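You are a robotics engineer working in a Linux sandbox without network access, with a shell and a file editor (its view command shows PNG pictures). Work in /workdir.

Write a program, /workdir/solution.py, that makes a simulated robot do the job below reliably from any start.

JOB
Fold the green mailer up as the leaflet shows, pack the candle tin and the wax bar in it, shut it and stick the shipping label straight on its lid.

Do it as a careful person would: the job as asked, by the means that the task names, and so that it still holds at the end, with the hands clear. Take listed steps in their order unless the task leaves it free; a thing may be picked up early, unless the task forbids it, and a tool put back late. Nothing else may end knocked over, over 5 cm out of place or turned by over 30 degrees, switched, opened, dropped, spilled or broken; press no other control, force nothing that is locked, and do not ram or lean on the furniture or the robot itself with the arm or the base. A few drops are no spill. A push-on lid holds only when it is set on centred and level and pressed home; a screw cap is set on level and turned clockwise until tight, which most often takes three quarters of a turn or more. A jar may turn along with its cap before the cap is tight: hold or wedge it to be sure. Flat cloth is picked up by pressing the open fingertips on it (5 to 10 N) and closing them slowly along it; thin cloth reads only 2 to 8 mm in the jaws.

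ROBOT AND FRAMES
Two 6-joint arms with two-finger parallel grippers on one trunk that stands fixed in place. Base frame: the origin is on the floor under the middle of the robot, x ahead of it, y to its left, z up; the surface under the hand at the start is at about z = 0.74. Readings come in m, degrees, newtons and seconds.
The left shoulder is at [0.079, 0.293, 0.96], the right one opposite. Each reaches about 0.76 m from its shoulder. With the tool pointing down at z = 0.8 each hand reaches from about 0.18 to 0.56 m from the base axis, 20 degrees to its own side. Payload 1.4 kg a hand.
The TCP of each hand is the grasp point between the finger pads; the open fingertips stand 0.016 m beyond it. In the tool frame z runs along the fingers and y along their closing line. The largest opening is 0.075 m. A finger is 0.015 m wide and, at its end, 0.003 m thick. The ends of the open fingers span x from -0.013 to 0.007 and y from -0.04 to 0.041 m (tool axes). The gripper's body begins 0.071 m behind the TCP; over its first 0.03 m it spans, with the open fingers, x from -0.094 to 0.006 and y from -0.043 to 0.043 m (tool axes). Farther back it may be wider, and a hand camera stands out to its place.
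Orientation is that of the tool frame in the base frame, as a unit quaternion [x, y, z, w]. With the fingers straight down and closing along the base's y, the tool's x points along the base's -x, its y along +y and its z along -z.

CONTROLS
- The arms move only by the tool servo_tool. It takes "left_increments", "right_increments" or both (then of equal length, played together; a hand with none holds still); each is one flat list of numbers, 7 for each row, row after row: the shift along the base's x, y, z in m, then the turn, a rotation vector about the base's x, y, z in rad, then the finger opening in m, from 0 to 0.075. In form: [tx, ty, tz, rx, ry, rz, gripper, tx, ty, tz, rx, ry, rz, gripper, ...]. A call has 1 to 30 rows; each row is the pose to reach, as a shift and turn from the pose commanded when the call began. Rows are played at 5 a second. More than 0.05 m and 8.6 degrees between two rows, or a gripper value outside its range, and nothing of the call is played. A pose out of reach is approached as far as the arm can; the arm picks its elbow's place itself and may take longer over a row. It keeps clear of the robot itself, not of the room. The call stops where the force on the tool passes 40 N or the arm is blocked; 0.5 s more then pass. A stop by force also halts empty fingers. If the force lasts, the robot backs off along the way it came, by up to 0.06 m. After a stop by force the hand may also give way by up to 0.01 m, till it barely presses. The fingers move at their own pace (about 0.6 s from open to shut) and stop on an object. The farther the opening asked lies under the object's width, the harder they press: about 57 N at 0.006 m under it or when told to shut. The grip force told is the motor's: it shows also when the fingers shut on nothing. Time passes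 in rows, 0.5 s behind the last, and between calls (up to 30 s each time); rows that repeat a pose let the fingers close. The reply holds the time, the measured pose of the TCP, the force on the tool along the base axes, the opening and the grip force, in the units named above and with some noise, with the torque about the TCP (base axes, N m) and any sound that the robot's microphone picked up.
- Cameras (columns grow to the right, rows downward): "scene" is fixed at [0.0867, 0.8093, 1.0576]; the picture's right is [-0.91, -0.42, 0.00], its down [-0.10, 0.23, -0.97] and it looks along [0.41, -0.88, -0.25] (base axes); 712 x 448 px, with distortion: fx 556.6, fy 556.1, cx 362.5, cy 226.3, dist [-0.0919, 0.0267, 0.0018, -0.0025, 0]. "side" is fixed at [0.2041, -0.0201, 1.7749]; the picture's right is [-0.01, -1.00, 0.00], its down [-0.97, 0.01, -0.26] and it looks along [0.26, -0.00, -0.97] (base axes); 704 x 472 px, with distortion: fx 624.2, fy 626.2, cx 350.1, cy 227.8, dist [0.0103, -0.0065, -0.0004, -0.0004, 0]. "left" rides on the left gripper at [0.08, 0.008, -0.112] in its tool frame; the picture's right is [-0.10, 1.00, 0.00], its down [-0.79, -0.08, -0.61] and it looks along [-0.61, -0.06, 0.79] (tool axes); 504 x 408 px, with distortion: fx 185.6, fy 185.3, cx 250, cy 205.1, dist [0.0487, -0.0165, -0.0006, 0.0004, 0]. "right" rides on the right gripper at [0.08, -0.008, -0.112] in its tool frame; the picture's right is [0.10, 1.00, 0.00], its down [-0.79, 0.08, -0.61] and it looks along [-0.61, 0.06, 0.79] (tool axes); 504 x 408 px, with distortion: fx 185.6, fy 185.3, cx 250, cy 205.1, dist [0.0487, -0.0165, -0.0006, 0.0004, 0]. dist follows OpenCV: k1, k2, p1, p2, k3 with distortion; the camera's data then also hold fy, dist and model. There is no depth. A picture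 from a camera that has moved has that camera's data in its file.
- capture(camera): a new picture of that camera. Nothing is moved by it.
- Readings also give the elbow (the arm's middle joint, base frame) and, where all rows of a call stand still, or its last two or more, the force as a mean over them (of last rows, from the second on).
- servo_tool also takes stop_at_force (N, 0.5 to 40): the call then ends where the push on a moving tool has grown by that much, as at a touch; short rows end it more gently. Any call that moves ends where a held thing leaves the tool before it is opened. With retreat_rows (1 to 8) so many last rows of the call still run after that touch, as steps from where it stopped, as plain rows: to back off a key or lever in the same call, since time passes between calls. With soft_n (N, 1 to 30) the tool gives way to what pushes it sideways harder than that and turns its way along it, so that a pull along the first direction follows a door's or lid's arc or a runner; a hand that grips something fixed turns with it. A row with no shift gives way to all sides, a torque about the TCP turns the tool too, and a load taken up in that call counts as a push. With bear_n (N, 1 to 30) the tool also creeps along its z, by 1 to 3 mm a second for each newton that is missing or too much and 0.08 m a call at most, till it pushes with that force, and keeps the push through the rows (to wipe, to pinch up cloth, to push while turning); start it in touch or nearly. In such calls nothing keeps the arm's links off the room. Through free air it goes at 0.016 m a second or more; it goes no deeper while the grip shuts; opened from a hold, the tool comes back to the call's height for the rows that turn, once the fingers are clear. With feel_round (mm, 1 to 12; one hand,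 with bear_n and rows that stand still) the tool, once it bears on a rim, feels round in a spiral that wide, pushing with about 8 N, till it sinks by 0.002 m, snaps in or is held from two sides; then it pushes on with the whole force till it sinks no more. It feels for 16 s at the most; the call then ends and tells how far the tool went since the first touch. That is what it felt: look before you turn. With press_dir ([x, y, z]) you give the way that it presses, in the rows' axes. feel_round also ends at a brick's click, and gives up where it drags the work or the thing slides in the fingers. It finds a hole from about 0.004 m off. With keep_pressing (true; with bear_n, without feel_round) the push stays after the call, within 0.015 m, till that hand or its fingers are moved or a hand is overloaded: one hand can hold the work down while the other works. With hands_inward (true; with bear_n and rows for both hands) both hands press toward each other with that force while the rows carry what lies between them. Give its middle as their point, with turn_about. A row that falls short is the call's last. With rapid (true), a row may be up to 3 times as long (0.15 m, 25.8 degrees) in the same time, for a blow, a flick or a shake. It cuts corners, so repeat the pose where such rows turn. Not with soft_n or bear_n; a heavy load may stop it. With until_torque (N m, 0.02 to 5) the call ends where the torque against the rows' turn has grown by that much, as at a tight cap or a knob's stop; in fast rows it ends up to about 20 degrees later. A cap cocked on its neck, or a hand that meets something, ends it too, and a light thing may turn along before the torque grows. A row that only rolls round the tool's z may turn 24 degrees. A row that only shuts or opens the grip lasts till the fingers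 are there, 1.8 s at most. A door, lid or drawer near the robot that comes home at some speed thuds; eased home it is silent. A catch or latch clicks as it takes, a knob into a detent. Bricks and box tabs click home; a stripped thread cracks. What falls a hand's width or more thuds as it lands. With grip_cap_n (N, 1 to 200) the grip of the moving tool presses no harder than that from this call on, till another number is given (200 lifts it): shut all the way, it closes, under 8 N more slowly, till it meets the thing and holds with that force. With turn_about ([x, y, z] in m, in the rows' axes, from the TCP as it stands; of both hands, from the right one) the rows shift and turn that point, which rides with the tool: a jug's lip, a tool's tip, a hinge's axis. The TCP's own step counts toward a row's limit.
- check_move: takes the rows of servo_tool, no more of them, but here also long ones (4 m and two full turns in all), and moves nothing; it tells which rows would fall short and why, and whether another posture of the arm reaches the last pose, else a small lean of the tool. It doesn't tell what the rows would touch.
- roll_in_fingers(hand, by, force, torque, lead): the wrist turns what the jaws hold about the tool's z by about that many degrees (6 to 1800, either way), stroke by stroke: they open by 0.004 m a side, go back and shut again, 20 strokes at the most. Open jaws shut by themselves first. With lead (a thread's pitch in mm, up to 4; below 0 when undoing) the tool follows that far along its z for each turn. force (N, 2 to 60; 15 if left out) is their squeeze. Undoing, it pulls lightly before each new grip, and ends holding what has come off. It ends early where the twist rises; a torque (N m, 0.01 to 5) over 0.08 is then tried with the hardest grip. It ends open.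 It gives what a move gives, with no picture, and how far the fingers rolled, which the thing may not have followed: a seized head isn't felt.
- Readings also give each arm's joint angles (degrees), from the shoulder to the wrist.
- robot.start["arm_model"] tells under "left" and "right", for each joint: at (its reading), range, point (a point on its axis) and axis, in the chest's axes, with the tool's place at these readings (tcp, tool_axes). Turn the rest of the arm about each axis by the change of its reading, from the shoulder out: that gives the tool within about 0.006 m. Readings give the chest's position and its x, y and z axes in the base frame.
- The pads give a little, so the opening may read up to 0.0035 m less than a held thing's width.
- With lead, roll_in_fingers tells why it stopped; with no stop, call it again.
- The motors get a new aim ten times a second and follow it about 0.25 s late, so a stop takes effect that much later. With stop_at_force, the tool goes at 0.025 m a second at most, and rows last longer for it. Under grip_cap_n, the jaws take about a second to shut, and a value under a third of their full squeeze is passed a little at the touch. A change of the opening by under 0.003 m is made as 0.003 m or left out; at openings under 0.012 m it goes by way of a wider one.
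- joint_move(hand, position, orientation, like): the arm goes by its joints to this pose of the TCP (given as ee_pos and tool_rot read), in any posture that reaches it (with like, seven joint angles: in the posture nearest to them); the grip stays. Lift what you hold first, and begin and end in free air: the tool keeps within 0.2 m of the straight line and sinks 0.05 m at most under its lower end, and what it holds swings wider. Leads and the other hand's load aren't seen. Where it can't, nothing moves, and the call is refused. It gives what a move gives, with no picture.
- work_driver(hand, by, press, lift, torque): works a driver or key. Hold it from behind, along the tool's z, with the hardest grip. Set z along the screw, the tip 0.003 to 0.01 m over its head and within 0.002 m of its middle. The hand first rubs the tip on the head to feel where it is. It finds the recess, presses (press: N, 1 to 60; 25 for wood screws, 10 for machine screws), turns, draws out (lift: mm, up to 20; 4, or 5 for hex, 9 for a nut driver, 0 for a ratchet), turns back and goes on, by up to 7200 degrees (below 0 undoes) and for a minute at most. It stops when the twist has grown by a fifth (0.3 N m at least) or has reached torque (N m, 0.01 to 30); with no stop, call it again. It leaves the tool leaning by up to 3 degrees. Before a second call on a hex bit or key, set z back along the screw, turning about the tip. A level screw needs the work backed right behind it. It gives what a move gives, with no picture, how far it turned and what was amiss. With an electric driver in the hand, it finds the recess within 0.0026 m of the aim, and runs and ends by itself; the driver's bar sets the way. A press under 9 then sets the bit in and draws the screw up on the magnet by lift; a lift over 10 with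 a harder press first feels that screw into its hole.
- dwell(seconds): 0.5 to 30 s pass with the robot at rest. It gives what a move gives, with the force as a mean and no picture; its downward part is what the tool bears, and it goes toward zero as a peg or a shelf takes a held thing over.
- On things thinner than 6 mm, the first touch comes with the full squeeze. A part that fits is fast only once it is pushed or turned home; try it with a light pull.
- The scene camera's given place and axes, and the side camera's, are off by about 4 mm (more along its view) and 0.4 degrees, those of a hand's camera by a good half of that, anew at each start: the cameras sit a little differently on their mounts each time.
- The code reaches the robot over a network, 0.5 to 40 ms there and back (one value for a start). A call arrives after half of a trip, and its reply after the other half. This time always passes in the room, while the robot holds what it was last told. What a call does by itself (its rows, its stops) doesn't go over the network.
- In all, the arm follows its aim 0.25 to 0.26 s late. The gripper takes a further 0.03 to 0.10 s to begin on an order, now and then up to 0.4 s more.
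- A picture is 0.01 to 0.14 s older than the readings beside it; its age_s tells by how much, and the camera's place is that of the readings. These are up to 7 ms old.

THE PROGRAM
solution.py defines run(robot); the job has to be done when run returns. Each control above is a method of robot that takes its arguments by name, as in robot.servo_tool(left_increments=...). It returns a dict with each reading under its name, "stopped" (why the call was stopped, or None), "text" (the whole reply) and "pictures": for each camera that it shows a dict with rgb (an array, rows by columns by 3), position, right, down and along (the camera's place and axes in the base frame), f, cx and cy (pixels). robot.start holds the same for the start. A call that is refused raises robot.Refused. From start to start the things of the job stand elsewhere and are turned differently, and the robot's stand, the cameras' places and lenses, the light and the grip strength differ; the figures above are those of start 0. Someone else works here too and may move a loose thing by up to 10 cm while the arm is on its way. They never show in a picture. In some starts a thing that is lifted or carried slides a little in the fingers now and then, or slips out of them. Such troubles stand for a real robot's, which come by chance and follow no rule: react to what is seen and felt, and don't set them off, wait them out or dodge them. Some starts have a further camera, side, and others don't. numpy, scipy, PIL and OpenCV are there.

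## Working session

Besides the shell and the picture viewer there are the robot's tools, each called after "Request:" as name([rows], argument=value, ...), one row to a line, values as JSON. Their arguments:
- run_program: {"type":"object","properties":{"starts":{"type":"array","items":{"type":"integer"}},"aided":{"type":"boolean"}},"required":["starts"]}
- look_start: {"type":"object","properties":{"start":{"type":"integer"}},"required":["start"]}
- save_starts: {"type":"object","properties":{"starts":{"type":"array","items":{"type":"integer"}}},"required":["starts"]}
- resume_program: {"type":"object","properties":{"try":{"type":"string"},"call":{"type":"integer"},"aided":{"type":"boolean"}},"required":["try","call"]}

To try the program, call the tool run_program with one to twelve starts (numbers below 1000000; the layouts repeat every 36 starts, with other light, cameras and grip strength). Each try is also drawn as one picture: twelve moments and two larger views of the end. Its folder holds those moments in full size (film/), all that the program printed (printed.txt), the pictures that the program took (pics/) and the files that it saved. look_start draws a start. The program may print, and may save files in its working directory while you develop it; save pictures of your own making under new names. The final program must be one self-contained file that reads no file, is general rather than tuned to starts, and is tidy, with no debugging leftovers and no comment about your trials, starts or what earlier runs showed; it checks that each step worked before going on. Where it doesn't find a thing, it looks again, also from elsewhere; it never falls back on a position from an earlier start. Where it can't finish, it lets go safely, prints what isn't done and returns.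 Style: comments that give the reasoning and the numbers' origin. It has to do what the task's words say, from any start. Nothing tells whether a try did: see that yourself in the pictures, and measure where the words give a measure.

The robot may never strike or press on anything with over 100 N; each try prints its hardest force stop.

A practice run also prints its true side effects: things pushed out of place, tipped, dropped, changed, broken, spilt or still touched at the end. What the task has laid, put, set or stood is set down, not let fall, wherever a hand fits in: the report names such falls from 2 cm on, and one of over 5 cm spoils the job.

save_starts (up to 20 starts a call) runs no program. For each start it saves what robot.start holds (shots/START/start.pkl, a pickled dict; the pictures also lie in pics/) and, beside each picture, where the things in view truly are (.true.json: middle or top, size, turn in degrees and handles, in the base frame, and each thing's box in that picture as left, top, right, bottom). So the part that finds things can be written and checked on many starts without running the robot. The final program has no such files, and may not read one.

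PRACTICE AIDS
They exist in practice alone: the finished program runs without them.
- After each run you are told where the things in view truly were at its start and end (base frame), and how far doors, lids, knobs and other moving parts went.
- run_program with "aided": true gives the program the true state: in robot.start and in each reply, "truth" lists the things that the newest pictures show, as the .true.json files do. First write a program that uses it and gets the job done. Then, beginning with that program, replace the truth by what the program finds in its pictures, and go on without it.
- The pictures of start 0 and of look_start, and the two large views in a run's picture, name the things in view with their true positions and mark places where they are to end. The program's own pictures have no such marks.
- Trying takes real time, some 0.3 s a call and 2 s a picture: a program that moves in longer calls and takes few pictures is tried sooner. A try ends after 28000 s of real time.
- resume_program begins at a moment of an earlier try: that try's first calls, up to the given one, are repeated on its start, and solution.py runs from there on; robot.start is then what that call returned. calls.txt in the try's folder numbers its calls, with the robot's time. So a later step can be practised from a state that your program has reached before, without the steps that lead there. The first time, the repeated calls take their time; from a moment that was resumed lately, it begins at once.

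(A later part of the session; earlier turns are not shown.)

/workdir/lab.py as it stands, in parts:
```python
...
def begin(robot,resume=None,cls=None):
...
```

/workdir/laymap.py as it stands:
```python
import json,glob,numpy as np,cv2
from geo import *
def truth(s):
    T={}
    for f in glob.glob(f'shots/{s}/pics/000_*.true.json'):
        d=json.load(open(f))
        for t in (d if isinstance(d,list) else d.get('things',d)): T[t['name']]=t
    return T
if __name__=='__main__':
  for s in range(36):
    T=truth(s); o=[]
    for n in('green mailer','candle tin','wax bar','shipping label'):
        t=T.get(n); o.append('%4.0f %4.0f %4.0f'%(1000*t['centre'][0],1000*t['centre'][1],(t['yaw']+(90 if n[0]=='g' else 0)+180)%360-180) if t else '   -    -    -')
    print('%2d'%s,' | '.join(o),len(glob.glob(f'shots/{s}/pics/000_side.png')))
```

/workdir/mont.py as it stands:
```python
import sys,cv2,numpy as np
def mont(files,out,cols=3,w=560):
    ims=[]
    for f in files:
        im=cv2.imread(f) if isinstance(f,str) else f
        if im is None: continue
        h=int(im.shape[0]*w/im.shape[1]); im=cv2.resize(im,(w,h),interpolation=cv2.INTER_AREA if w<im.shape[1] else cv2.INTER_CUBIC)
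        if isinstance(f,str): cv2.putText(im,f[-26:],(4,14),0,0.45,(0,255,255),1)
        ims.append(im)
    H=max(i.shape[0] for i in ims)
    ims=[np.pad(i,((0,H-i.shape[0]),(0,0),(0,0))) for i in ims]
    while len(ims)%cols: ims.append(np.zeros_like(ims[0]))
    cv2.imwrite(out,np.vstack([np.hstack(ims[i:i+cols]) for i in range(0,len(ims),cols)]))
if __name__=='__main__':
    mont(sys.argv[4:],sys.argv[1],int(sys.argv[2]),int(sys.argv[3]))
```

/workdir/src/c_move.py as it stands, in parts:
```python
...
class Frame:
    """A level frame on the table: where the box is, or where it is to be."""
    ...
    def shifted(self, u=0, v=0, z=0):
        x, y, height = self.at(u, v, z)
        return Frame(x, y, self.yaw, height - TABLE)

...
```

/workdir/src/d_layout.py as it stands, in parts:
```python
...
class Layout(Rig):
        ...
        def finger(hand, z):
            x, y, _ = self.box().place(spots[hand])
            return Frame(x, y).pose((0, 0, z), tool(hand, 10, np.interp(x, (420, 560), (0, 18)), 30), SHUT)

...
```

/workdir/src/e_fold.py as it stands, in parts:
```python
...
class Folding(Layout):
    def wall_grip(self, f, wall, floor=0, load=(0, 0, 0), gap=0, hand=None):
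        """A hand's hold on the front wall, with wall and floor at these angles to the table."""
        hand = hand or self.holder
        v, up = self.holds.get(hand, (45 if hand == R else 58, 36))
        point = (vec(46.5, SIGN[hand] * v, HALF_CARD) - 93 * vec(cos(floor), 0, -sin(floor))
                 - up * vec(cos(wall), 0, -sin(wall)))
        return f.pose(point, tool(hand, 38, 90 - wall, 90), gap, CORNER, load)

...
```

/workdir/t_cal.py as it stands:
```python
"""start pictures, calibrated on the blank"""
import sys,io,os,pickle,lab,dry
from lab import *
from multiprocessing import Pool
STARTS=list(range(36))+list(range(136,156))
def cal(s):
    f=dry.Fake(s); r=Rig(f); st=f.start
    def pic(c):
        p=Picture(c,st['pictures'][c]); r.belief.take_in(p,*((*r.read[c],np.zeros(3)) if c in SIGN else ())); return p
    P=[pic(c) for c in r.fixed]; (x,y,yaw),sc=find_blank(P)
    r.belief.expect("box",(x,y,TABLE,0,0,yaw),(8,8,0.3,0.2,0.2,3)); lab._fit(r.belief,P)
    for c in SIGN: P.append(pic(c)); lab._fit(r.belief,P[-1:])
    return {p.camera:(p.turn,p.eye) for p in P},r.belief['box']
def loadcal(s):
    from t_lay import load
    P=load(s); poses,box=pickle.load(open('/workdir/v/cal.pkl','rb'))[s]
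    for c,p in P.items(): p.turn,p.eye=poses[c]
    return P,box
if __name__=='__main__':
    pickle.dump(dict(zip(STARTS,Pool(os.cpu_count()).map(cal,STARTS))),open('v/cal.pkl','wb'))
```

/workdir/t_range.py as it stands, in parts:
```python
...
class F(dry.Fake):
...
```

```bash
cd /workdir; cat src/e_fold.py
```

```text
# ------------------------------------------------------------------------------ folding

LEANING = 68  # the front wall, while the sides are rolled: from 76 on its ears prop the wall tops
CORNER = vec(6, 0, 16)  # of the fingertips, on the side away from their broad backs


class Folding(Layout):

    def wall_grip(self, f, wall, floor=0, load=(0, 0, 0), gap=0, hand=None):
        """A hand's hold on the front wall, with wall and floor at these angles to the table."""
        hand = hand or self.holder
        v, up = self.holds.get(hand, (45 if hand == R else 58, 36))
        point = (vec(46.5, SIGN[hand] * v, HALF_CARD) - 93 * vec(cos(floor), 0, -sin(floor))
                 - up * vec(cos(wall), 0, -sin(wall)))
        return f.pose(point, tool(hand, 38, 90 - wall, 90), gap, CORNER, load)

    def steer(self, *poses):
        """Take the hand that holds the front wall through these (frame, wall, press) poses."""
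        self.move({self.holder: [self.wall_grip(f, wall, load=-press * Z) for f, wall, press in poses]})

    def follow(self, *cameras):
        """The box is where the hand holds it; pictures tell the rest."""
        hand = self.holder
        v, up = self.holds[hand]
        across = SIGN[hand] * (self.point(hand, Y) - self.point(hand, 0 * Y))
        yaw, wall = np.degrees(np.arctan2(across[1], across[0])), np.degrees(np.arccos(across[2]))
        origin = self.point(hand, CORNER) - rot(yaw * Z) @ vec(-46.5 - up * cos(wall), SIGN[hand] * v, 0)
        self.belief.expect("front", wall, 2)
        self.belief.loosen("back", 5)
        self.belief.loosen("lid", 1.5)
        self.belief.expect("box", (*origin[:2], TABLE, 0, 0, yaw), (4, 4, 1, 0.8, 0.8, 2))
        self.look(*cameras)

    def let_go(self, hand):
        del self.holds[hand]
        self.leave(hand)

    def prise_ear(self):
        """Bend the right front ear up by its edge, while the left hand holds the floor down."""
        hold, turn, pad = tool(L, 32, 0, 30), tool(R, 10), vec(0, -15, 16)
        f = self.box()
        self.move({L: [f.pose((0, 25, 30), hold, SHUT)], R: [f.pose((-73, -139, 20), turn, 30, pad)]})
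        self.look(L, R, slid=2)
        self.settle({L: self.box().pose((0, 25, 8), hold, SHUT)}, 1)
        self.press(L, 15)
        self.look(R, slid=2)
        f = self.box()
        self.settle({R: f.pose((-73, -136.5, 4), turn, 30, pad)})
        self.press(R, 5, 1)
        start, pull = self.goal[R], self.goal[L]._replace(load=-15 * Z - 7 * f.v)
        self.play({L: [pull._replace(place=pull.place - 19 * f.v)]}, step=3)

        def edge(angle, push, down=0):
            along = cos(angle) * f.v - sin(angle) * Z
            return start._replace(place=start.place + 42 * (f.v - along), load=push * along - down * Z)

        self.play({R: [edge(0, 17, 6)]}, step=6)
        self.play({R: [edge(angle, 17) for angle in (0, 3, 6, 10, 15, 20, 25, 30, 35, 40, 45, 50)]}, step=3)
        self.nudge(L, 12 * f.v, load=-17 * Z)
        self.play({R: [edge(35, 8), edge(25, 0)]}, step=8)
        self.nudge(R, -18 * f.v + 15 * Z)
        self.belief.expect("right front ear", 17, 8)
        self.look(R, slid=5)
        mark()  #dbg

    def start_front(self):
        """Raise the front wall by its ear until it stays clear of the table."""
        def pad(f, reach, wall=0, gap=24, height=None):
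            point = vec(-32, -90 - reach * cos(42), reach * sin(42) if height is None else height)
            return f.pose(vec(-46.5, 0, 0) + rot(wall * Y) @ point, 
                          rot(wall * Y) @ tool(R, 45) @ rot(-(3 + wall / 3) * Y), gap, vec(0, -gap / 2, 16),
                          wall / 8 * vec(sin(wall), 0, cos(wall)))

        f = self.box()
        self.settle({R: pad(f, 70, height=6)})
        self.move({R: [pad(f, 50, height=3.5), pad(f, 25, height=6), pad(f, 18, height=9)]}, step=8)
        self.move({R: [pad(f, 18, gap=6)]})
        self.nudge(R, gap=0)
        self.move({R: [pad(f, 18, wall, 0) for wall in (12, 24, 36, 50)]})
        self.move({R: [pad(f, 18, wall, 0) for wall in (35, 18)]})
        self.nudge(R, gap=20)
        self.nudge(R, -35 * self.goal[R].turn[:, 2])
        self.belief.expect("front", 22, 8)
        self.belief.expect("right front ear", 20, 10)

    def take_front(self, upto):
        """Hook a finger behind the front wall's edge, push the wall up and grip it."""
        turn = tool(R, 38, 10, 90)

        def pad(f, angle, depth, push=0, gap=70):
            along, across = vec(cos(angle), 0, -sin(angle)), vec(sin(angle), 0, cos(angle))
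            return f.pose(vec(-46.5, -45, 0) - 63 * along, turn, gap, vec(6, gap / 2, 16 - depth),
                          push * along + (1.5 + angle / 22) * across * (depth > 0))

        angle = self.belief["front"]
        self.move({R: [pad(self.box().shifted(-8, -50), angle, -45), pad(self.box().shifted(-8), angle, -20)]})
        self.look(R, "scene", slid=4)
        mark()  #dbg
        f, angle = self.box(), self.belief["front"]
        if angle < 8:
            raise Trouble("the front wall stayed down")
        depth = min(63 * sin(angle) - 3, 12)
        self.settle({R: pad(f.shifted(-8), angle, depth)._replace(load=0 * Z)}, 1)
        steps = [(a, depth, 7, 70) for a in (angle, angle + 5, 30, 37, 45) if angle <= a <= 45]
        steps += [(55, 17, 4, 60), (upto - 12, 22, 0, 45), (upto - 4, 26, 0, 28), (upto, 28, 0, 14)]
        self.move({R: [pad(f, max(a, angle), *rest) for a, *rest in steps]}, step=7)
        self.move({R: [self.wall_grip(f, upto, gap=4, hand=R)]})
        self.grip_front(R, upto)

    def grip_front(self, hand, wall):
        self.play({hand: [self.goal[hand]._replace(gap=0)]}, grip_cap_n=200)
        _, v, z = self.box().local(self.point(hand, CORNER))
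        self.holder, self.holds[hand] = hand, (abs(v), z / sin(wall))

    def raise_front(self):
        self.take_front(80)
        self.nudge(L, load=0 * Z)
        self.nudge(L, 25 * Z + 10 * self.box().v)
        self.follow(L, R, *self.fixed)
        mark()  #dbg

    def raise_back(self):
        """Hold the lid down and carry the floor up and over it."""
        self.steer((self.places["back"], 80, 3))
        self.follow(L, *self.fixed)
        f, hold = self.box(), tool(L, 45, 0, 45)
        self.move({L: [f.pose((155, 50, 30), hold, SHUT)]})
        self.settle({L: f.pose((155, 50, 10), hold, SHUT)}, 1)
        self.press(L, 18)

        def over(floor, pushing=True):
            along, across = vec(cos(floor), 0, -sin(floor)), vec(sin(floor), 0, cos(floor))
            return self.wall_grip(f, 80 + 0.22 * floor, floor, 3 * along + pushing * floor / 13 * across)

        self.move({R: [over(a) for a in (15, 30, 45, 60, 75, 90)]})
        self.move({R: [over(a) for a in (102, 112)]})
        self.move({R: [over(a, False) for a in (100, 85, 70, 55)]})
        self.nudge(L, load=0 * Z)
        self.play({L: [self.goal[L]._replace(place=self.goal[L].place + shift)
                       for shift in (15 * Z + 10 * f.v, 60 * Z + 130 * f.v)]})
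        self.move({R: [over(a, False) for a in (40, 20)] + [self.wall_grip(f, 80)]})
        self.move({R: [self.wall_grip(f, a, load=(70 - a) / 7 * Z) for a in (92, 104, 117)]})
        self.move({R: [self.wall_grip(f, a, load=-3 * Z) for a in (104, 90, LEANING)]})
        self.belief.expect("back", 49, 8)
        self.belief.loosen("lid", 5)
        self.follow(L, *self.fixed)
        mark()  #dbg

    def fold_ears(self, hand):
        """Push both ears of a side round with one fingertip, far enough for them to stay."""
        s = SIGN[hand]
        for wall, end in (("front", -1), ("back", 1)):
            def behind(ear, reach=27, off=6, force=0, up=0):
                angle = self.belief[wall] + (end > 0) * min(ear / 6, 6)
                hinge, inward = vec(end * cos(angle), 0, sin(angle)), vec(-end * sin(angle), 0, cos(angle))
                along, face = cos(ear) * s * Y + sin(ear) * inward, sin(ear) * s * Y - cos(ear) * inward
                point = vec(end * 46.5, s * 90, up) + (20 if end > 0 else 26) * hinge + reach * along + off * face
                turn = tool(hand, 42, min(25, ear / 2.4)) if end > 0 else tool(hand, 28, max(0, 18 - ear / 5), -60)
                return self.box().pose(point, turn, SHUT, load=-force * face)

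            off, up = (26, 9) if end > 0 else (20, 4)
            self.move({hand: [behind(0, 70, 20, up=55)]})
            self.follow(hand, *self.fixed)
            self.track({hand: [behind(0, reach, off, up=up) for reach in (60, 42, 27)]
                        + [behind(ear, force=1.5) for ear in range(0, 141, 20)]})
            self.move({hand: [behind(90), behind(70, off=14), behind(60, 45, 25, up=50)]})
            self.belief.expect(f"{hand} {wall} ear", 68, 8)
        mark()  #dbg

    def finger(self, f, hand, v, z, lean, gap=SHUT, push=(0, 0)):
        """The tip of the inner finger at this place across a side wall."""
        s = SIGN[hand]
        return f.pose((-5, s * v, z), tool(hand, lean), gap, vec(0, -s * gap / 2, 16), (0, s * push[0], push[1]))

    def raise_outer(self, hand):
        """Lift the box, and set it down with the side flap on a finger."""
        f, holder = self.box(), self.holder
        aside = f.shifted(v=-60 * SIGN[hand], z=115)
        self.move({holder: [self.wall_grip(f.shifted(z=60), 66), self.wall_grip(aside, 66)],
                   hand: [self.finger(f, hand, 205, z, 45) for z in (110, 80)]})
        self.track({holder: [self.wall_grip(g, 66) for g in (aside, f.shifted(z=115))]
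                    + [self.wall_grip(f.shifted(z=z), LEANING) for z in (78, 46, 20, 9, 8, 8)],
                    hand: [self.finger(f, hand, *row) for row in (
                        (205, 28, 45), (200, 28, 45), (180, 25, 45), (160, 25, 45), (148, 28, 45),
                        (137, 38, 45), (120, 48, 42), (101, 54, 38, SHUT, (-1, 0)))]})
        self.press(holder, 6, 2)

    def roll(self, hand, last):
        """Roll the inner wall over the ears."""
        def sweep(*rows):
            self.follow()
            self.track({hand: [self.finger(self.box(), hand, *row) for row in rows]}, step=10)

        mark()  #dbg
        self.turn_front(*((85, 101, 91) if last else (84,)))
        sweep((99, 106, 35), (79, 105, 30, SHUT, (-1, 0)), (63, 97, 22, 46), (51, 82, 16, 62))
        if not last:
            self.turn_front(LEANING)
        sweep((48, 65, 12, 58), (48, 51, 10, 53), (50, 38, 7, 48), (54, 26, 4, 42), (62, 18, 1, 33),
              (72, 17, 0, 23), (79, 22, -1, 18))
        self.latch(hand)

    def turn_front(self, *angles):
        """Turn the front wall about its crease, from where the hand now presses it down."""
        self.follow()
        f, start = self.box(), self.goal[self.holder]
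        hinge, ways = start.place + f.at(-46.5, 0, HALF_CARD) - self.point(self.holder, 0 * Z), []
        for angle in angles:
            turn = rot((angle - self.belief["front"]) * f.v)
            ways.append(start._replace(place=hinge + turn @ (start.place - hinge), turn=turn @ start.turn))
        self.play({self.holder: ways})

    def latch(self, hand):
        """Click the inner wall's tab into the floor.

        A firm pinch drags the tab across the floor to its slot.  A light one then lets the pads
        slide, so that they pull the inner wall down beside the outer one.
        """
        clicks = self.clicks
        for _ in range(3):
            for gap, cap in ((0, 16), (14, 16), (0, 6)):
                self.track({hand: [self.finger(self.box(), hand, 90 - gap / 2, 26, -2, gap)]}, grip_cap_n=cap)
            for _ in range(7):
                if self.clicks == clicks:
                    self.nudge(hand, -2.5 * Z, load=-7 * Z)
            self.nudge(hand, load=0 * Z, gap=18)
            if self.clicks > clicks:
                break
        else:
            raise Trouble(f"the {hand} tab did not click")
        for part, angle in (("outer", 89.5), ("top", 80), ("inner", 99), ("front ear", 89), ("back ear", 89)):
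            self.belief.expect(f"{hand} {part}", angle, 1)
        self.nudge(hand, gap=26)
        self.nudge(hand, 75 * Z)
        mark()  #dbg

    def fold_side(self, hand):
        self.steer((self.places[hand], LEANING, 3))
        self.follow()
        self.fold_ears(hand)
        self.follow(hand, *self.fixed)
        self.raise_outer(hand)
        self.roll(hand, hand == R)

    def change_hands(self):
        """Pass the front wall from the right hand to the left."""
        def over(height):
            way = self.wall_grip(self.box(), self.belief["front"], gap=26, hand=L)
            return way._replace(place=way.place - height * way.turn[:, 2])

        self.move({L: [self.box().pose((-30, 130, 110), tool(L, 30, 10, 45), 26), over(60)]})
        self.follow(L, *self.fixed)
        self.settle({L: over(0)}, 1)
        self.grip_front(L, self.belief["front"])
        self.let_go(R)
        self.nudge(L, load=-3 * Z)
        self.move({R: [self.box().pose((-70, -150, 110), tool(R, 30, 10, 0), SHUT)]})
        mark()  #dbg

    def stand_back(self):
        """Push the back wall upright from behind, where its ears snap under the wall tops.

        The lid's crease would give way before that, so the last push is made on the wall itself.
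        """
        def behind(wall, high, v=62, off=7, lean=10, force=0):
            along, across = vec(cos(wall), 0, sin(wall)), vec(sin(wall), 0, -cos(wall))
            return self.box().pose(vec(46.5, -v, HALF_CARD) + high * along + off * across,
                                   tool(R, 55, lean), SHUT, load=-force * across)

        self.steer((self.places["stand"], 90, 5))
        self.follow(R, *self.fixed)
        wall = self.belief["back"]
        self.move({R: [self.finger(self.box(), R, 170, 130, 45), behind(wall, 165, 175, 35)]})
        self.track({R: [behind(wall, 165, 120, 35), behind(wall, 165, 62, 30)]
                    + [behind(angle, 165) for angle in np.linspace(wall, 72, 3)]
                    + [behind(74, high, lean=lean) for high, lean in ((130, 0), (95, -10), (60, -15))]})
        self.nudge(self.holder, load=self.goal[self.holder].load + 5 * self.box().u)
        for angle in (80, 86, 92, 98, 104):
            self.track({R: [behind(angle, 58, lean=-10, force=7)]}, 0)
        self.leave_back()

    def leave_back(self):
        self.nudge(self.holder, load=-3 * Z)
        self.move({R: [self.box().pose(point, tool(R, 55, -5), SHUT) for point in ((65, -66, 60), (75, -150, 110))]})
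        self.belief.expect("back", 91, 1)
        self.belief.expect("lid", 0, 4)
        self.follow(R, *self.fixed)
```

```bash
cd /workdir; cat src/f_pack.py src/g_shut.py src/h_label.py; cat lab.py; cat lg.sh show.sh
```

```text
# ------------------------------------------------------------------------------ packing

class Packing(Folding):

    def pick(self, thing):
        """Take a thing up with the left hand, which leans as it will have to in the box."""
        grip = self.grip_for(thing, self.spots[thing])
        if not grip:
            self.shove(thing)
        elif self.take_up(thing, *grip):
            self.nudge(L, 70 * Z)
        return L in self.holds

    def put_in(self, thing, v):
        """Set the held thing on the floor of the box; the lid's face guides it down."""
        def grip(u, z, gap=0):
            return self.at_thing(self.box().shifted(u, v), z, gap)

        self.move({L: [self.at_thing(self.box().shifted(-50, 200), 125, 0), grip(-15, 115)]})
        self.look(L, *self.fixed, slid=3)
        self.track({L: [grip(4, z) for z in (95, 90, 70, 45, 22)]})
        self.press(L, 1)
        del self.holds[L]
        gap = WIDTH[thing] + 7
        self.nudge(L, gap=gap)
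        self.track({L: [grip(2, 35, gap), grip(-5, 70, gap), grip(-15, 115, gap)]})
        self.look(L, *self.fixed, slid=5)
        self.spots[thing] = self.box().shifted(4, v, 3)

    def pack(self):
        for thing, v in ((TIN, -28), (WAX, 35)):
            self.move({L: [self.box().pose((-60, 200, 130), tool(L, 0, 25), 60)]})
            for _ in range(5):
                if self.pick(thing):
                    break
            else:
                raise Trouble(f"the {thing} could not be taken up")
            self.put_in(thing, v)
            mark()  #dbg


# ------------------------------------------------------------------------------ shutting

class Shutting(Packing):

    def at_wing(self, hand, wing, gap, reach=30, lid=0, up=56, off=0):
        """The near fingertip on the outer face of a wing; the far one is behind the lid."""
        s = SIGN[hand]
        point = vec(-reach * sin(wing) + off * cos(wing), s * (82.5 + reach * cos(wing) + off * sin(wing)), up)
        return self.box().pose(vec(45, 0, 64.5) + rot(-lid * Y) @ point, tool(hand, 55, 0.7 * lid, 90), gap,
                               vec(-6, -s * gap / 2, 16))

    def crease_wing(self, hand):
        """Push a wing round, then pinch it flat against the lid, so that it stays well folded."""
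        self.move({hand: [self.at_wing(hand, 0, 20, 80, up=100), self.at_wing(hand, 0, 20, 75, off=25)]})
        self.settle({hand: self.at_wing(hand, 0, 20, off=25)}, 1)
        self.track({hand: [self.at_wing(hand, wing, gap, off=4) for wing, gap in (
            (0, 20), (30, 30), (60, 45), (90, 48), (120, 42), (145, 32), (165, 20), (174, 10))]})
        self.play({hand: [self.goal[hand]._replace(gap=0)]}, grip_cap_n=20)
        self.track({hand: [self.at_wing(hand, wing, gap, off=4) for wing, gap in ((150, 32), (120, 44), (90, 50), (60, 50))]})
        self.move({hand: [self.at_wing(hand, 20, 50, 60, up=70)]})
        self.belief.expect(f"{hand} wing", 92, 3)

    def at_tuck(self, hand, lid, tuck, reach, gap, ahead=None, side=0, press=0):
        """Fingertips so far along the tuck flap; side 1 means the near one, 0 their middle."""
        s, up = SIGN[hand], rot(-lid * Y) @ Z
        point = vec(45, s * 15, 64.5) + 89.5 * up + rot(-(lid + tuck) * Y) @ vec(3 * side, 0, reach)
        turn = tool(hand, 32, lid + tuck if ahead is None else ahead, 90)
        return self.box().pose(point, turn, gap, vec(3 * side, -side * s * gap / 2, 16), -press * up)

    def hold_tuck(self, hand):
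        """Steady the box by the upright tuck flap."""
        self.move({hand: [self.at_tuck(hand, 0, 0, 85, 40, 15)]})
        self.look(hand, *self.fixed, slid=3)
        self.track({hand: [self.at_tuck(hand, 0, 0, reach, 40, ahead) for reach, ahead in ((70, 10), (45, 4), (22, 0), (22, 0))]})
        self.play({hand: [self.goal[hand]._replace(gap=0)]}, grip_cap_n=30)
        self.nudge(hand, load=-3 * Z)

    def pin(self, hand):
        """Pin the box with one fingertip on a side wall and the other outside it, clear of the lid."""
        def corner(back):
            way = self.box().pose((-22, SIGN[hand] * 88, 67), tool(hand, 50), 12, vec(0, -SIGN[hand] * 6, 16))
            return way._replace(place=way.place - back * way.turn[:, 2])

        self.move({hand: [corner(80), corner(25)]})
        self.look(hand, *self.fixed, slid=3)
        self.track({hand: [corner(back) for back in (20, 12, 6, 2, 1)]})
        self.press(hand, 15, 1)

    def crease_tuck(self, hand):
        """Bend the held tuck flap over.  The wrist turns by 80 degrees; the lid leans back for the rest."""
        self.move({hand: [self.at_tuck(hand, lid, tuck, 22, 0) for lid, tuck in (
            (-4, 20), (-10, 45), (-16, 70), (-22, 92), (-28, 110))]}, step=10)
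        self.move({hand: [self.at_tuck(hand, lid, tuck, 22, 0) for lid, tuck in ((-15, 85), (-4, 65), (3, 50))]}, step=10)
        self.leave(hand, 36, 60)
        self.belief.expect("tuck", 50, 8)
        self.belief.loosen("lid", 5)
        self.look(hand, *self.fixed, slid=4)
        mark()  #dbg

    def shut(self, hand):
        """Fold the tuck flap down, take it between the fingers with the lid, and bring both down.

        The flap's tip clears the front wall from 112 degrees on.  It is folded no more than that
        takes, since it is its spring that keeps the lid shut.
        """
        s = SIGN[hand]

        def on_flap(lid, tuck, ahead, gap, above=0, load=(0, 0, 0)):
            turn, reach = rot(-lid * Y), np.interp(tuck, (55, 105), (37, 26))  # the finger slides at first
            point = vec(45, -s * 10, 64.5) + turn @ (89.5 * Z + rot(-tuck * Y) @ vec(2 + above, 0, reach))
            return self.box().pose(point, tool(hand, 32, ahead, 90), gap, vec(6, -s * gap / 2, 16), turn @ load)

        def clasp(lid):
            ahead = 5 + 0.55 * lid
            return on_flap(lid, 124, ahead, 25 / cos(lid - ahead), load=(-1.5 * (lid > 15), 0, -3.5))

        def on_lid(lid, ahead, gap):
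            turn = rot(-lid * Y)
            return self.box().pose(vec(45, -s * 10, 64.5) + turn @ vec(3, 0, 64), tool(hand, 32, ahead, 90), gap,
                                   vec(0, s * gap / 2, 16), -2 * turn @ X)

        lid, tuck = self.belief["lid"], self.belief["tuck"]
        self.move({hand: [on_flap(lid, tuck, 12, 48, 30)]})
        self.track({hand: [on_flap(lid, tuck, 12, 48, above) for above in (15, 8, 4)]
                    + [on_flap(lid + 8 * share, tuck + (124 - tuck) * share, 10, 48, load=(1, 0, -3))
                       for share in np.linspace(0.2, 1, 6)]}, step=5)
        self.track({hand: [clasp(a) for a in np.linspace(lid + 8, 66, 6)]}, 0.3, step=5)
        self.track({hand: [on_lid(71, 22, 40), on_lid(77, 8, 56), on_lid(83, 5, 62), on_lid(87, 5, 62)]}, 0.3)
        self.press(hand, 12)

    def close(self):
        f = self.box()
        self.move({L: [f.pose((-30, 33, 180), tool(L, 0, 30), 40), f.pose((-30, 100, 240), tool(L, 30, 15, 60), 40)]})
        self.move({R: [f.pose((0, -170, 200), tool(R, 30, 0, 60), 20)]})
        self.hold_tuck(L)
        self.crease_wing(R)
        self.leave(L)
        self.move({L: [f.pose((40, 170, 220), tool(L, 40, 10, 90), 20)]})
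        self.move({R: [f.pose((40, -150, 235), tool(R, 35, 15, 90), 40)]})
        self.hold_tuck(R)
        self.crease_wing(L)
        mark()  #dbg
        self.pin(L)
        self.crease_tuck(R)
        self.shut(R)
        self.robot.dwell(seconds=10)
        self.leave(R, 62)
        self.leave(L, 12)
        for name, angle in (("lid", 91), ("tuck", 90), ("left wing", 92), ("right wing", 92)):
            self.belief.expect(name, angle, 2)


# ------------------------------------------------------------------------------ labelling

NEAR_END = vec(-27, 0, 0)  # the fingertips on the label: 12 mm into the 24 that overhang the feeder
ON_LID = (-1, -20)  # the label's middle, as the leaflet has it
LID = 67


class Job(Shutting):

    def at_label(self, spot, z, gap=0, u=0, ahead=None):
        """The right hand at the near end of a label whose middle is at this spot."""
        side, flattest = self.label_grip
        return spot.pose(NEAR_END + vec(u, 0, z), rot(side * Z) @ tool(R, 0, ahead or flattest, -90), gap)

    def choose_label_grip(self):
        """The flattest hold on the label that the wrist allows, at the feeder and over the lid.

        The hand may come from up to 45 degrees to the right; beyond that the fingers' broad backs
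        would meet the feeder.
        """
        def room(grip):
            self.label_grip = grip
            ways = [self.at_label(self.spots[LABEL], z, u=u) for u, z in ((0, 76), (-30, 76), (10, 115))]
            ways += [self.at_label(self.box().shifted(*ON_LID), z, u=u, ahead=71) for u, z in ((0, 72), (-20, 76))]
            return min(min(leeway(R, way) for way in ways), 6) * 5 + grip[1] - abs(grip[0] - 20) / 5

        self.label_grip = max([(side, ahead) for side in range(10, 46, 5) for ahead in range(46, 71, 4)], key=room)

    def take_label(self):
        """Pinch the end of the label that overhangs the feeder, and peel it off."""
        spot = self.spots[LABEL]
        x, y, _ = spot.at(-50, 0)
        self.move({R: [Frame(max(x, 345), y).pose((0, 0, 150), tool(R, 0, 20, -20), 60)]})
        spot = self.spots[LABEL] = self.locate(LABEL, [self.picture(R)], spot) or self.search(LABEL)
        self.choose_label_grip()
        self.move({R: [self.at_label(spot, 125, 32, -25, self.label_grip[1] - 10), self.at_label(spot, 100, 32, -30),
                       self.at_label(spot, 76, 32, -30)]})
        self.track({R: [self.at_label(spot, 76, 32, u) for u in (-30, -22, -12, -4, 0, 0)]})
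        snap(R)  #dbg
        self.track({R: [self.at_label(spot, 78)]}, grip_cap_n=20)
        self.track({R: [self.at_label(spot, z, 0, u) for u, z in ((1, 86), (4, 96), (8, 106), (10, 118), (10, 130))]})

    def label_in_hand(self):
        """(u, v, yaw) by which the held label is off the pose that the fingers should give it."""
        side, tip = self.label_grip[0], self.point(R)
        turn = np.array([self.point(R, TIP + axis) - tip for axis in (X, Y, Z)]).T
        turn = turn @ (rot(side * Z) @ tool(R, 0, 90, -90)).T
        score, *off = match([self.picture(L)], SHEET, tip - turn @ NEAR_END, turn, (14, 22), 1, np.arange(-25, 25.1))
        print('sheet', round(score, 2), off)  #dbg
        return off if score > LEAST_SCORE[SHEET] else None

    def stick_label(self):
        """Lay the label on the lid, hold it there with the left hand, let go, and press it all over."""
        def dab(u, v):
            self.settle({L: self.box().pose((u, v, LID + 8), tool(L, 20, 5), SHUT)}, 1)
            self.press(L, 8)

        def held(z, gap=0, back=0):
            way = self.at_label(spot, z, gap, ahead=71 - back / 3)
            return way._replace(place=way.place - back * way.turn[:, 2] * vec(1, 1, 0))

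        self.move({L: [self.box().pose((60, 60, 110), tool(L, 30, 10), 60)]})
        self.look(L, *self.fixed, slid=3)
        spot = self.box().shifted(*ON_LID)
        self.move({R: [self.at_label(spot, 135)]})
        self.track({R: [held(z) for z in (115, 108, 108)]})
        mark()  #dbg
        snap(L)  #dbg
        u, v, yaw = self.label_in_hand()
        spot = Frame(*spot.origin[:2], spot.yaw - yaw).shifted(-u, -v)
        self.track({R: [held(z) for z in (108, 108, 104, 100, 96, 90, 85, 80, 76, 73, 72)]})
        self.move({L: [self.box().pose((15, -15, 90), tool(L, 20, 5), SHUT)]})
        dab(15, -15)
        self.track({R: [held(72, 8), held(77, 16)] + [held(75, 16, back) for back in (6, 12, 20, 35)]})
        self.move({R: [held(110, 30, 70)]})
        for u, v in ((-10, -20), (-30, -20), (32, -20)):
            self.nudge(L, 8 * Z, load=0 * Z)
            dab(u, v)
        self.leave(L, SHUT)
        snap(L)  #dbg

    def fold(self):
        self.prise_ear()
        self.start_front()
        self.raise_front()
        self.raise_back()
        self.fold_side(L)
        self.change_hands()
        self.fold_side(R)
        self.stand_back()
        self.move({R: [Frame(330, self.belief["y"] - 250).pose((0, 0, 170), tool(R, 20), SHUT)]})
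        self.steer((self.places["shut"], 91, 3))
        self.follow()
        self.let_go(L)
        mark()  #dbg

    def label(self):
        self.move({R: [self.box().pose((-40, -140, 170), tool(R, 15, 5, 30), 60)]})
        self.take_label()
        self.stick_label()
"""development wrapper: builds the sources, logs, keeps pictures"""
import glob,sys,pickle,os,re
for _f in sorted(glob.glob('/workdir/src/*.py')): exec(compile(open(_f).read(),_f,'exec'))
np.set_printoptions(precision=1,suppress=True,linewidth=200)
DRY=False; TRUTH={}; RIG=None
SH={'green mailer ':'','left':'L','right':'R',' front ear':'fe',' back ear':'be',' inner wall':'in',' outer wall':'out',' wall top':'top',' lid wing':'wing','front wall':'F','back wall':'B','tuck flap':'tuck',' inner':'in',' outer':'out',' top':'top',' wing':'wing','front':'F','back':'B'}
def short(n):
    for k,v in SH.items(): n=n.replace(k,v)
    return n
LONG={short(n):n for n in PANEL}
def ints(a): return '('+' '.join('%.0f'%x for x in a)+')'
LAST={}
def boxof(m): return vec(*(1000*vec(*m['centre'])-[0,0,741.5]),m['tilt'],(m['yaw']+270)%360-180)
def state(rig,now):
    B=rig.belief; o=[]
    for s,n in list(LONG.items())[1:]:
        t=now.get(s,{}).get('now'); e=B[n]
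        if t is not None and abs(t-e)>4: o.append('%s=%.0f/%.0f'%(s,e,t)+('?' if B.spread(n)>3 else ''))
    m=now.get('green mailer'); b=B['box']
    return ' '.join(o)+(' box'+ints(b-[0,0,TABLE,0,0,0]) if not m else ' err'+ints([*(b[:3]-[0,0,TABLE]-boxof(m)[:3]),b[3],b[4],b[5]-boxof(m)[4]]))
def tstate(now,force=()):
    o=[]
    for s,t in now.items():
        if 'now' in t and abs(t['now']-LAST.get(s,0))>(1.5 if s not in force else -1): o.append('%s=%.0f'%(s,t['now'])); LAST[s]=t['now']
    m=now.get('green mailer')
    if m and np.abs(boxof(m)-LAST.get('box',0)).max()>2.1: LAST['box']=boxof(m); o.append(ints(boxof(m)))
    for n in ('candle tin','wax bar'):
        if m and n in now:
            b=boxof(m); p=(rot(-b[4]*Z)@(1000*vec(*now[n]['centre'])-[b[0],b[1],743]))
            if abs(p[1])<90 and np.abs(p[:2]-LAST.get(n,0)).max()>2.5: LAST[n]=p[:2]; o.append(n[:3]+ints(p[:2]))
    t=now.get('shipping label')
    if t:
        p=np.r_[1000*vec(*t['centre'])-[0,0,740],t['yaw']+90,t['tilt'],1000*np.diff(t['foot_top_z'])]
        if 'label' in LAST and np.abs(p-LAST['label']).max()>1.1:
            b=LAST.get('box',np.zeros(5)); q=p.copy()
            if np.linalg.norm(p[:2]-b[:2])<120: q[:2]=(rot(-b[4]*Z)@np.r_[p[:2]-b[:2],0])[:2]; q[3]-=b[4]
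            o.append('lab'+ints(q)); LAST['label']=p
        LAST.setdefault('label',p)
    return ' '.join(o)
def line():
    f=sys._getframe()
    while f and ('c_move' in f.f_code.co_filename or 'lab.py' in f.f_code.co_filename or 'dry.py' in f.f_code.co_filename or f.f_code.co_name=='servo_tool' or f.f_code.co_filename=='<string>'): f=f.f_back
    return '%s:%d'%(f.f_code.co_name,f.f_lineno) if f else ''
def overlay(B,pic,name):
    k=2 if pic.camera in SIGN else 3
    im=cv2.resize(pic.rgb[:,:,::-1],None,fx=k,fy=k,interpolation=cv2.INTER_CUBIC); T,S=B.poses()
    pa,pt,_=B.outline(pic); P=np.einsum('nij,nj->ni',T[pa],pt)+S[pa]
    for p in pic.project(P): cv2.circle(im,tuple(int(x) for x in (p+0.5)*k),1,(0,0,255),-1)
    if pic.camera not in SIGN:
        c=(pic.project(B['box'][:3]+50*Z)*k).astype(int); x=np.clip(c[0]-504,0,im.shape[1]-1008); y=np.clip(c[1]-408,0,im.shape[0]-816); im=im[y:y+816,x:x+1008]
    os.makedirs('ov',exist_ok=True); cv2.imwrite('ov/%s.jpg'%name,im)
class Spy:
    def __init__(s,robot): s.r=robot; s.start=robot.start; s.Refused=robot.Refused; s.n=0; s.now={}; s.fresh={}
    def __getattr__(s,name):
        def call(**kw):
            r=getattr(s.r,name)(**kw); s.n+=1
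            if r.get('truth'):
                s.now={short(t['name']):t for t in r['truth']}; TRUTH.update(s.now); s.fresh.update(s.now)
            if name!='capture':
                s.fresh=dict(s.now)
                ex={k:v for k,v in r.items() if not k.startswith(('chest','truth','pictures','text','time','stopped','stops so')) and not k.endswith(('_ee_pos','_tool_rot','force','_torque','_gap','angles','_elbow','z of')) and v}
                if ex: print('  EXTRA',s.n,line(),str(ex)[:170])
                if r['stopped']: print('  STOP',s.n,line(),r['stopped'][17:75].replace('the ',''))
            return r
        return call
_fit=Belief.fit
def fit(self,pics):
    if DRY or not pics: return 999
    before=pickle.dumps((self.x,self.cov,self.posture)); n=_fit(self,pics); s=RIG.robot
    print('  see',s.n,line(),n,state(RIG,s.fresh),tstate(s.fresh))
    for p in pics: overlay(self,p,'%03d_%s'%(s.n,p.camera))
    pickle.dump((before,[(p.camera,p.rgb,p.focal,p.centre,p.read,getattr(p,'joints',None),getattr(p,'strain',None)) for p in pics],dict(s.fresh)),open('ov/%03d.pkl'%s.n,'wb'))
    return n
Belief.fit=fit
def st(tag,*hands,only=None):
    r=RIG; f=r.box(); o=[]
    for h in hands: o.append('%s%s lag%s F%s g%.0f/%.0fN'%(h[0],ints(f.local(r.point(h))),ints(r.goal[h].place-r.read[h][0]),ints(r.force[h]),r.width[h],r.reply[h+'_grip_force']))
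    print(tag,r.robot.n,*o,'|',tstate(r.robot.now))
def snap(*cams):
    """pictures that are only looked at"""
    if DRY: return
    for c in cams or RIG.fixed:
        p=Picture(c,RIG.robot.capture(camera=c)['pictures'][c])
        if c in SIGN: p.joints=joint_axes(c,*RIG.read[c]); p.strain=strain(*p.joints,RIG.read[c][0],RIG.goal[c].load)
        p.turn,p.eye=RIG.belief.camera_pose(p,RIG.belief.x); overlay(RIG.belief,p,'%03d_%s'%(RIG.robot.n,c))
    print('  snap',RIG.robot.n,tstate(RIG.robot.fresh))
def mark():
    """state for resuming after the last call"""
    if not DRY: pickle.dump({k:v for k,v in RIG.__dict__.items() if k not in('robot','reply')},open('mark%03d.pkl'%RIG.robot.n,'wb')); print('MARK',RIG.robot.n,line())
def begin(robot,resume=None,cls=None):
    global RIG
    cls=cls or globals().get('Job',Rig)
    if not DRY: sys.stdout=open('log.txt','w',buffering=1)
    spy=Spy(robot)
    if resume:
        RIG=cls.__new__(cls); RIG.__dict__.update(pickle.load(open(glob.glob('/workdir/runs/%03d_start%d/mark%03d.pkl'%resume)[0],'rb'))); RIG.robot=spy; spy.n=resume[2]
        RIG.__dict__.setdefault('trim',{h:np.zeros(6) for h in SIGN})
        if DRY: robot.st={h:(RIG.aim[h][0]/1000,RIG.aim[h][1],RIG.aim[h][2]/1000) for h in SIGN}
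    else: RIG=cls(spy)
    return RIG
VERB=set()
def tline(*hands):
    r=RIG; f=r.box(); who=line()
    if not DRY and who.split(':')[0] in VERB: print(' t',r.robot.n,*['%s%s F%s'%(h[0],ints(f.local(r.point(h))),ints(r.force[h])) for h in hands],tstate(r.robot.now))
def true_spot(name,yaw=None):
    from laymap import truth
    os.chdir('/workdir'); t=TRUTH.get(name) or truth(26)[name]; os.chdir(HERE)
    return Frame(1000*t['centre'][0],1000*t['centre'][1],t['yaw'] if yaw is None else yaw)
HERE=os.getcwd()
def things():
    f=RIG.box()
    print('  things',*['%s%s y%.0f t%.0f'%(n[:3],ints(f.local(1000*vec(*t['centre']))),t['yaw']-f.yaw,t['tilt']) for n,t in RIG.robot.now.items() if n in('wax bar','candle tin','shipping label')])

def guard(job):
    """short report of a crash"""
    import traceback
    try: job()
    except Trouble as e: print('TROUBLE',e)
    except Exception as e:
        if DRY: raise
        print('CRASH',repr(e),[(f.name,f.lineno) for f in traceback.extract_tb(e.__traceback__)][1:])

def saw(thing,score,p,yaw):
    if score is not None: saw.score=score
    if score is None or score<LEAST_SCORE[thing]:
        t=TRUTH.get('shipping label' if thing==LABEL else thing)
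        print('  saw',RIG.robot.n,thing[:3],'%.2f'%saw.score,ints([*p[:2],yaw]),'err'+ints([*(p[:2]-1000*vec(*t['centre'][:2])),0 if thing==TIN else wrap(2*(yaw-t['yaw']-90*(thing==LABEL)))/2]) if t else '')
def planned():
    r=RIG; print('plan edge %.0f'%r.edge,*['%s%s%.0f'%(k[:2],ints(f.origin[:2]),r.clear[cells(f.place(STAGES[k].room))].min()) for k,f in r.places.items()])
    if not DRY:
        im=np.stack([np.clip(r.clear*6,0,255),np.clip(r.clear*6,0,255)*(r.work>6),np.clip(r.clear*6,0,255)],-1).astype(np.uint8)
        for t in(TIN,WAX): i,j=cells(r.spots[t].origin); cv2.circle(im,(int(j),int(i)),RADIUS[t]//4,(0,0,255),1)
        os.makedirs('ov',exist_ok=True); cv2.imwrite('ov/map.jpg',im[::-1,::-1])

def trace(*hands):
    if DRY: return
    r=RIG; m=r.robot.now.get('green mailer'); f=r.box(); o=[]
    if m: b=boxof(m); f=Frame(b[0],b[1],b[4])
    for h in SIGN:
        if h in hands or r.goal[h].load.any() or h in r.holds:
            o.append('%s%s~%sF%sg%.0f'%(h[0].upper() if h in hands else h[0],ints(f.local(r.point(h))),ints(r.goal[h].place-r.read[h][0]),ints(r.force[h]),r.width[h]))
    print('t',r.robot.n,line(),*o,'|',tstate(r.robot.now))
#!/bin/bash
# lg.sh run start [from to [hand]] : events (no range) or trace of calls from..to
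f=$(ls -d /workdir/runs/$(printf %03d $1)_start$2*/log.txt | tail -1)
if [ -z "$3" ]; then grep -v '^t \|fit_blank\|^MARK' $f; else awk -v a=$3 -v b=$4 '($2+0>=a && $2+0<=b && $1!="MARK")' $f | grep -v fit_blank; fi | sed 's/  */ /g; s/-0\([ )]\)/0\1/g; s/ | *$//; s/force on tool passed its limit at/F/; s/^t //' | cut -c1-${CUT:-150}
#!/bin/bash
# show.sh ncols pattern... : log of the newest run, and a montage of its overlays
cd /workdir; R=${RUN:-$(./last.sh)}; echo $R; [ -z "$NOLOG" ] && { cat $R/log.txt | tail -${TAIL:-200}; grep -A60 Traceback $R/printed.txt | tail -1; }
N=$1; shift; F=""; for p in "$@"; do F="$F $(ls $R/ov/*$p*.jpg)"; done; [ -n "$F" ] && python3 mont.py v/a.png $N $((${W:-1500}/$N)) $F; true
```

```bash
cd /workdir; cat t_plan.py; sed -n 1,200p dry.py | cut -c1-220; nproc
```

```text
"""plans on the start pictures, and dry-runs the whole job with perfect perception"""
import sys,io,os,lab,dry
from t_cal import *
from laymap import truth
from t_range import F
from mont import mont
lab.DRY=True
def one(s):
    os.chdir('/workdir'); P,box=loadcal(s); T=truth(s); f=F(s); f.worst={}; out=sys.stdout; sys.stdout=buf=io.StringIO(); r=begin(f)
    r.belief.expect('box',box,1)
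    r.spots={k:Frame(*1000*vec(*T[n]['centre'][:2]),wrap(2*(T[n]['yaw']+o))/2) for k,n,o in((TIN,'candle tin',0),(WAX,'wax bar',0),(LABEL,'shipping label',90))}
    r.map_table(list(P.values())); r.plan(); planned(); o=buf.getvalue().strip()[5:]; was={t:r.spots[t].origin for t in(TIN,WAX)}
    r.fit_blank=lambda p:True; r.locate=lambda t,*a:r.spots[t]; r.picture=lambda c:None; r.has=lambda t:True; r.slide=lambda w,f:r.play(w); r.label_in_hand=lambda:(0,0,0); r.press=lambda *a,**k:True; r.survey=r.plan=lambda:0
    n=[0]; sh=r.shove
    def shove(t): n[0]+=1; sh(t)
    r.shove=shove
    try:
        r.lay_out(); o+=' shoves %d'%n[0]+''.join(' %s%s>%s'%(t[0],ints(was[t][:2]),ints(r.spots[t].origin[:2])) for t in was if np.linalg.norm(was[t]-r.spots[t].origin)>1)
        if FULL: r.fold(); r.pack(); r.close(); r.label(); o+=' %s'%(r.label_grip,)
    except Trouble as e: o+=' TROUBLE %s'%e
    sys.stdout=out
    return '%d %s '%(s,o)+' '.join('%s:%d%s'%(w,*v) for w,v in f.worst.items() if v[0]<0)
FULL=sys.argv[1]=='f'
if __name__=='__main__':
    for l in Pool(2).map(one,eval(sys.argv[2])): print(l)
"""dry run: follows the commands exactly and reports reach and collision margins"""
import sys,pickle,numpy as np,kin
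from scipy.spatial.transform import Rotation as Rot
S,X=pickle.load(open('/workdir/spheres.pkl','rb'))
X=X.copy(); X[:,3]=np.maximum(X[:,3],[12 if s[0]=='hand' and abs(s[1][2])>40 else 0 for s in S])
def spheres(h,p,R,g):
    q,F,m=kin.ik(h,p,R)
    return np.array([F[l][0]+F[l][1]@(c[:3]/1000+[0,sh*g/2,0]) for (l,_,_,sh),c in zip(S,X)]),q,m
RAD=X[:,3]/1000
from cfit0 import X0
def margins(st):
    a,qa,ma=spheres('left',*st['left']); b,qb,mb=spheres('right',*st['right'])
    arm=(np.linalg.norm(a[:,None]-b,axis=-1)-RAD[:,None]-RAD).min()*1000
    r0=X0[:,3]/1000
    body=[(np.maximum(c[:,0]-r0-0.152,c[:,2]-r0-0.9)).min()*1000 for c in(a,b)]
    PL=np.array([[x,y,-70] for x in(-20,-90) for y in(-78,78)])/1000
    HW=np.array([[x,y,-52] for x in(6,-94) for y in(-43,43)]+[[100,0,-122]])/1000; tab=[]
    for i,h in enumerate(('left','right')):
        c=st[h][0]+PL@st[h][1].T; body[i]=min(body[i],np.maximum(c[:,0]-0.152,c[:,2]-0.92).min()*1000)
        tab.append((st[h][0]+HW@st[h][1].T)[:,2].min()*1000-745)
    return dict(jl=ma,jr=mb,arm=arm,bl=body[0],br=body[1],tl=tab[0],tr=tab[1]),qa,qb
class Fake:
    class Refused(Exception): pass
    def __init__(s,n):
        s.start=pickle.load(open(f'/workdir/shots/{n}/start.pkl','rb')); s.n=0
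        s.st={h:(np.array(s.start[h+'_ee_pos']),Rot.from_quat(s.start[h+'_tool_rot']).as_matrix(),0.075) for h in('left','right')}
    def rep(s):
        r=dict(s.start); r['stopped']=None
        for h,(p,R,g) in s.st.items():
            r[h+'_ee_pos']=list(p); r[h+'_tool_rot']=Rot.from_matrix(R).as_quat(); r[h+'_finger_gap']=max(g,0.0025); r[h+'_force']=[0,0,30 if (p+R[:,2]*0.016)[2]-abs(R[2,1])*g/2<0.746 else 0]
        r.pop('arm_model'); r['heard']='click'; return r
    def servo_tool(s,**kw):
        s.n+=1; st0=dict(s.st); worst={}
        rows={h:np.reshape(kw[h+'_increments'],(-1,7)) for h in s.st if h+'_increments' in kw}
        for i in range(len(next(iter(rows.values())))):
            for h,r in rows.items(): s.st[h]=(st0[h][0]+r[i,:3],Rot.from_rotvec(r[i,3:6]).as_matrix()@st0[h][1],r[i,6])
            m,qa,qb=margins(s.st)
            for k,v in m.items():
                if v<4 and v<worst.get(k,(9,))[0]: worst[k]=(round(v),i,(qa if k=='jl' else qb).round().tolist() if k[0]=='j' else '')
        if worst and (lab.line(),set(worst))!=getattr(s,'was',0): print('DRY',lab.line(),worst,file=sys.stderr); s.was=(lab.line(),set(worst))
        return s.rep()
    def dwell(s,**kw): return s.rep()
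    def capture(s,camera): return s.rep()
if __name__=='__main__':
    import os,io,lab; lab.DRY=True; lab.Belief.choose=lambda *a,**k:None
    f=Fake(int(sys.argv[1])); import solution; os.chdir('/tmp'); sys.stdout=io.StringIO(); solution.run(f); print('calls',f.n,file=sys.stderr)
2
```

```bash
cd /workdir; cat > t_reach.py <<'E'
import lab,dry
from lab import *
from t_range import F
lab.DRY=True
r=begin(F(0)); r.holder=R
def m(h,w): return dry.kin.ik(h,w.place/1000,w.turn)[2]
for name,fn in (('back',lambda f:min(m(R,r.wall_grip(f,80+.22*a,a,hand=R)) for a in(0,45,90,112))),('back117',lambda f:m(R,r.wall_grip(f,117,hand=R))),('Rlatch',lambda f:m(R,r.finger(f,R,90,26,-2))),('Llatch',lambda f:m(L,r.finger(f,L,90,26,-2))),
   ('Rlift',lambda f:m(R,r.wall_grip(f.shifted(z=115,v=-60),66,hand=R))),('Llift',lambda f:m(L,r.wall_grip(f.shifted(z=115,v=60),66,hand=L))),('Rsweep',lambda f:m(R,r.finger(f,R,48,65,12,58)))):
    print(name)
    for x in (350,370,390,410,430): print(x,*['%4.0f'%fn(Frame(x,y)) for y in range(-60,150,20)])
E
python3 t_reach.py; sed -n 1,30p t_range.py | cut -c1-200
```

```text
back
350   22   23   25   26   26   27   27   26   22   13    3
370   17   19   20   20   21   21   20   13    4   -4  -14
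390   12   13   14   14   13    8    2   -5  -13  -22  -31
410    4    4    4    0   -4  -10  -16  -23  -31  -39  -48
430   -8  -11  -14  -18  -23  -28  -35  -41  -49  -56  -65
back117
350   42   43   43   43   43   43   43   43   43   44   44
370   39   41   43   43   43   43   43   43   43   43   44
390   35   36   38   40   41   42   43   43   43   43   43
410   30   32   34   35   36   37   38   38   38   38   33
430   26   27   29   30   31   32   32   32   32   25   15
Rlatch
350   49   48   47   45   43   41   39   37   34   31   28
370   47   46   44   43   41   39   37   34   31   28   24
390   44   43   42   40   38   36   34   31   28   24   19
410   42   40   39   37   35   33   30   27   23   17    4
430   39   37   35   33   31   29   26   22   15    2  -11
Llatch
350   39   41   43   45   47   48   49   50   51   52   53
370   37   39   41   43   44   46   47   48   49   50   51
390   34   36   38   40   42   43   44   46   47   47   48
410   30   33   35   37   39   40   42   43   44   45   46
430   26   29   31   33   35   37   39   40   41   42   43
Rlift
350   23   23   24   26   27   30   32   35   38   42   45
370   26   26   27   28   30   32   35   38   41   44   48
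390   29   29   30   32   33   36   38   41   44   47   51
410   33   33   34   35   37   39   41   44   47   50   54
430   36   37   38   39   41   43   45   47   50   54   57
Llift
350   30   28   26   25   23   23   23   23   24   23   14
370   33   31   29   28   26   26   26   26   27   24   16
390   36   34   32   31   30   29   29   29   30   24   17
410   40   38   36   34   33   33   32   33   31   25   18
430   43   41   39   38   37   36   36   36   30   25   19
Rsweep
350   51   51   51   50   49   48   47   46   44   43   40
370   49   48   48   48   47   46   45   43   42   40   37
390   46   46   45   45   44   43   42   40   38   36   34
410   43   43   43   42   41   40   38   37   35   32   29
430   40   40   39   39   38   36   35   33   30   26   15
import sys,io,os,collections,lab,dry,numpy as np
from lab import *
from multiprocessing import Pool
lab.DRY=True
class F(dry.Fake):
    def servo_tool(s,**kw):
        st0=dict(s.st); rows={h:np.reshape(kw[h+'_increments'],(-1,7)) for h in s.st if h+'_increments' in kw}
        n=len(next(iter(rows.values())))
        for i in range(n):
            for h,r in rows.items(): s.st[h]=(st0[h][0]+r[i,:3],dry.Rot.from_rotvec(r[i,3:6]).as_matrix()@st0[h][1],r[i,6])
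            if i%2==0 or i==n-1:
                m=dry.margins(s.st)[0]; k=min(m,key=m.get); w=lab.line().split(':')[0]
                if m[k]<s.worst.get(w,(99,))[0]: s.worst[w]=(round(m[k]),k)
        return s.rep()
def one(a):
    x,y=a; f=F(26); f.worst={}; out=sys.stdout; sys.stdout=io.StringIO(); r=begin(f)
    r.belief.expect('box',(x,y,TABLE,0,0,0),1)
    PLAN(r,x,y); sys.stdout=out
    return '%d,%d '%a+' '.join('%s:%d%s'%(w,*v) for w,v in f.worst.items() if v[0]<2)
def PLAN(r,x,y):
    r.drag(Frame(x,y)); r.prise_ear(); r.start_front(); r.raise_front(); r.raise_back(x); r.fold_side(L,Frame(x,y)); r.change_hands(); r.fold_side(R,Frame(x,y),True); r.stand_back(x)
if __name__=='__main__':
    for l in Pool(2).map(one,eval(sys.argv[1])): print(l)
```

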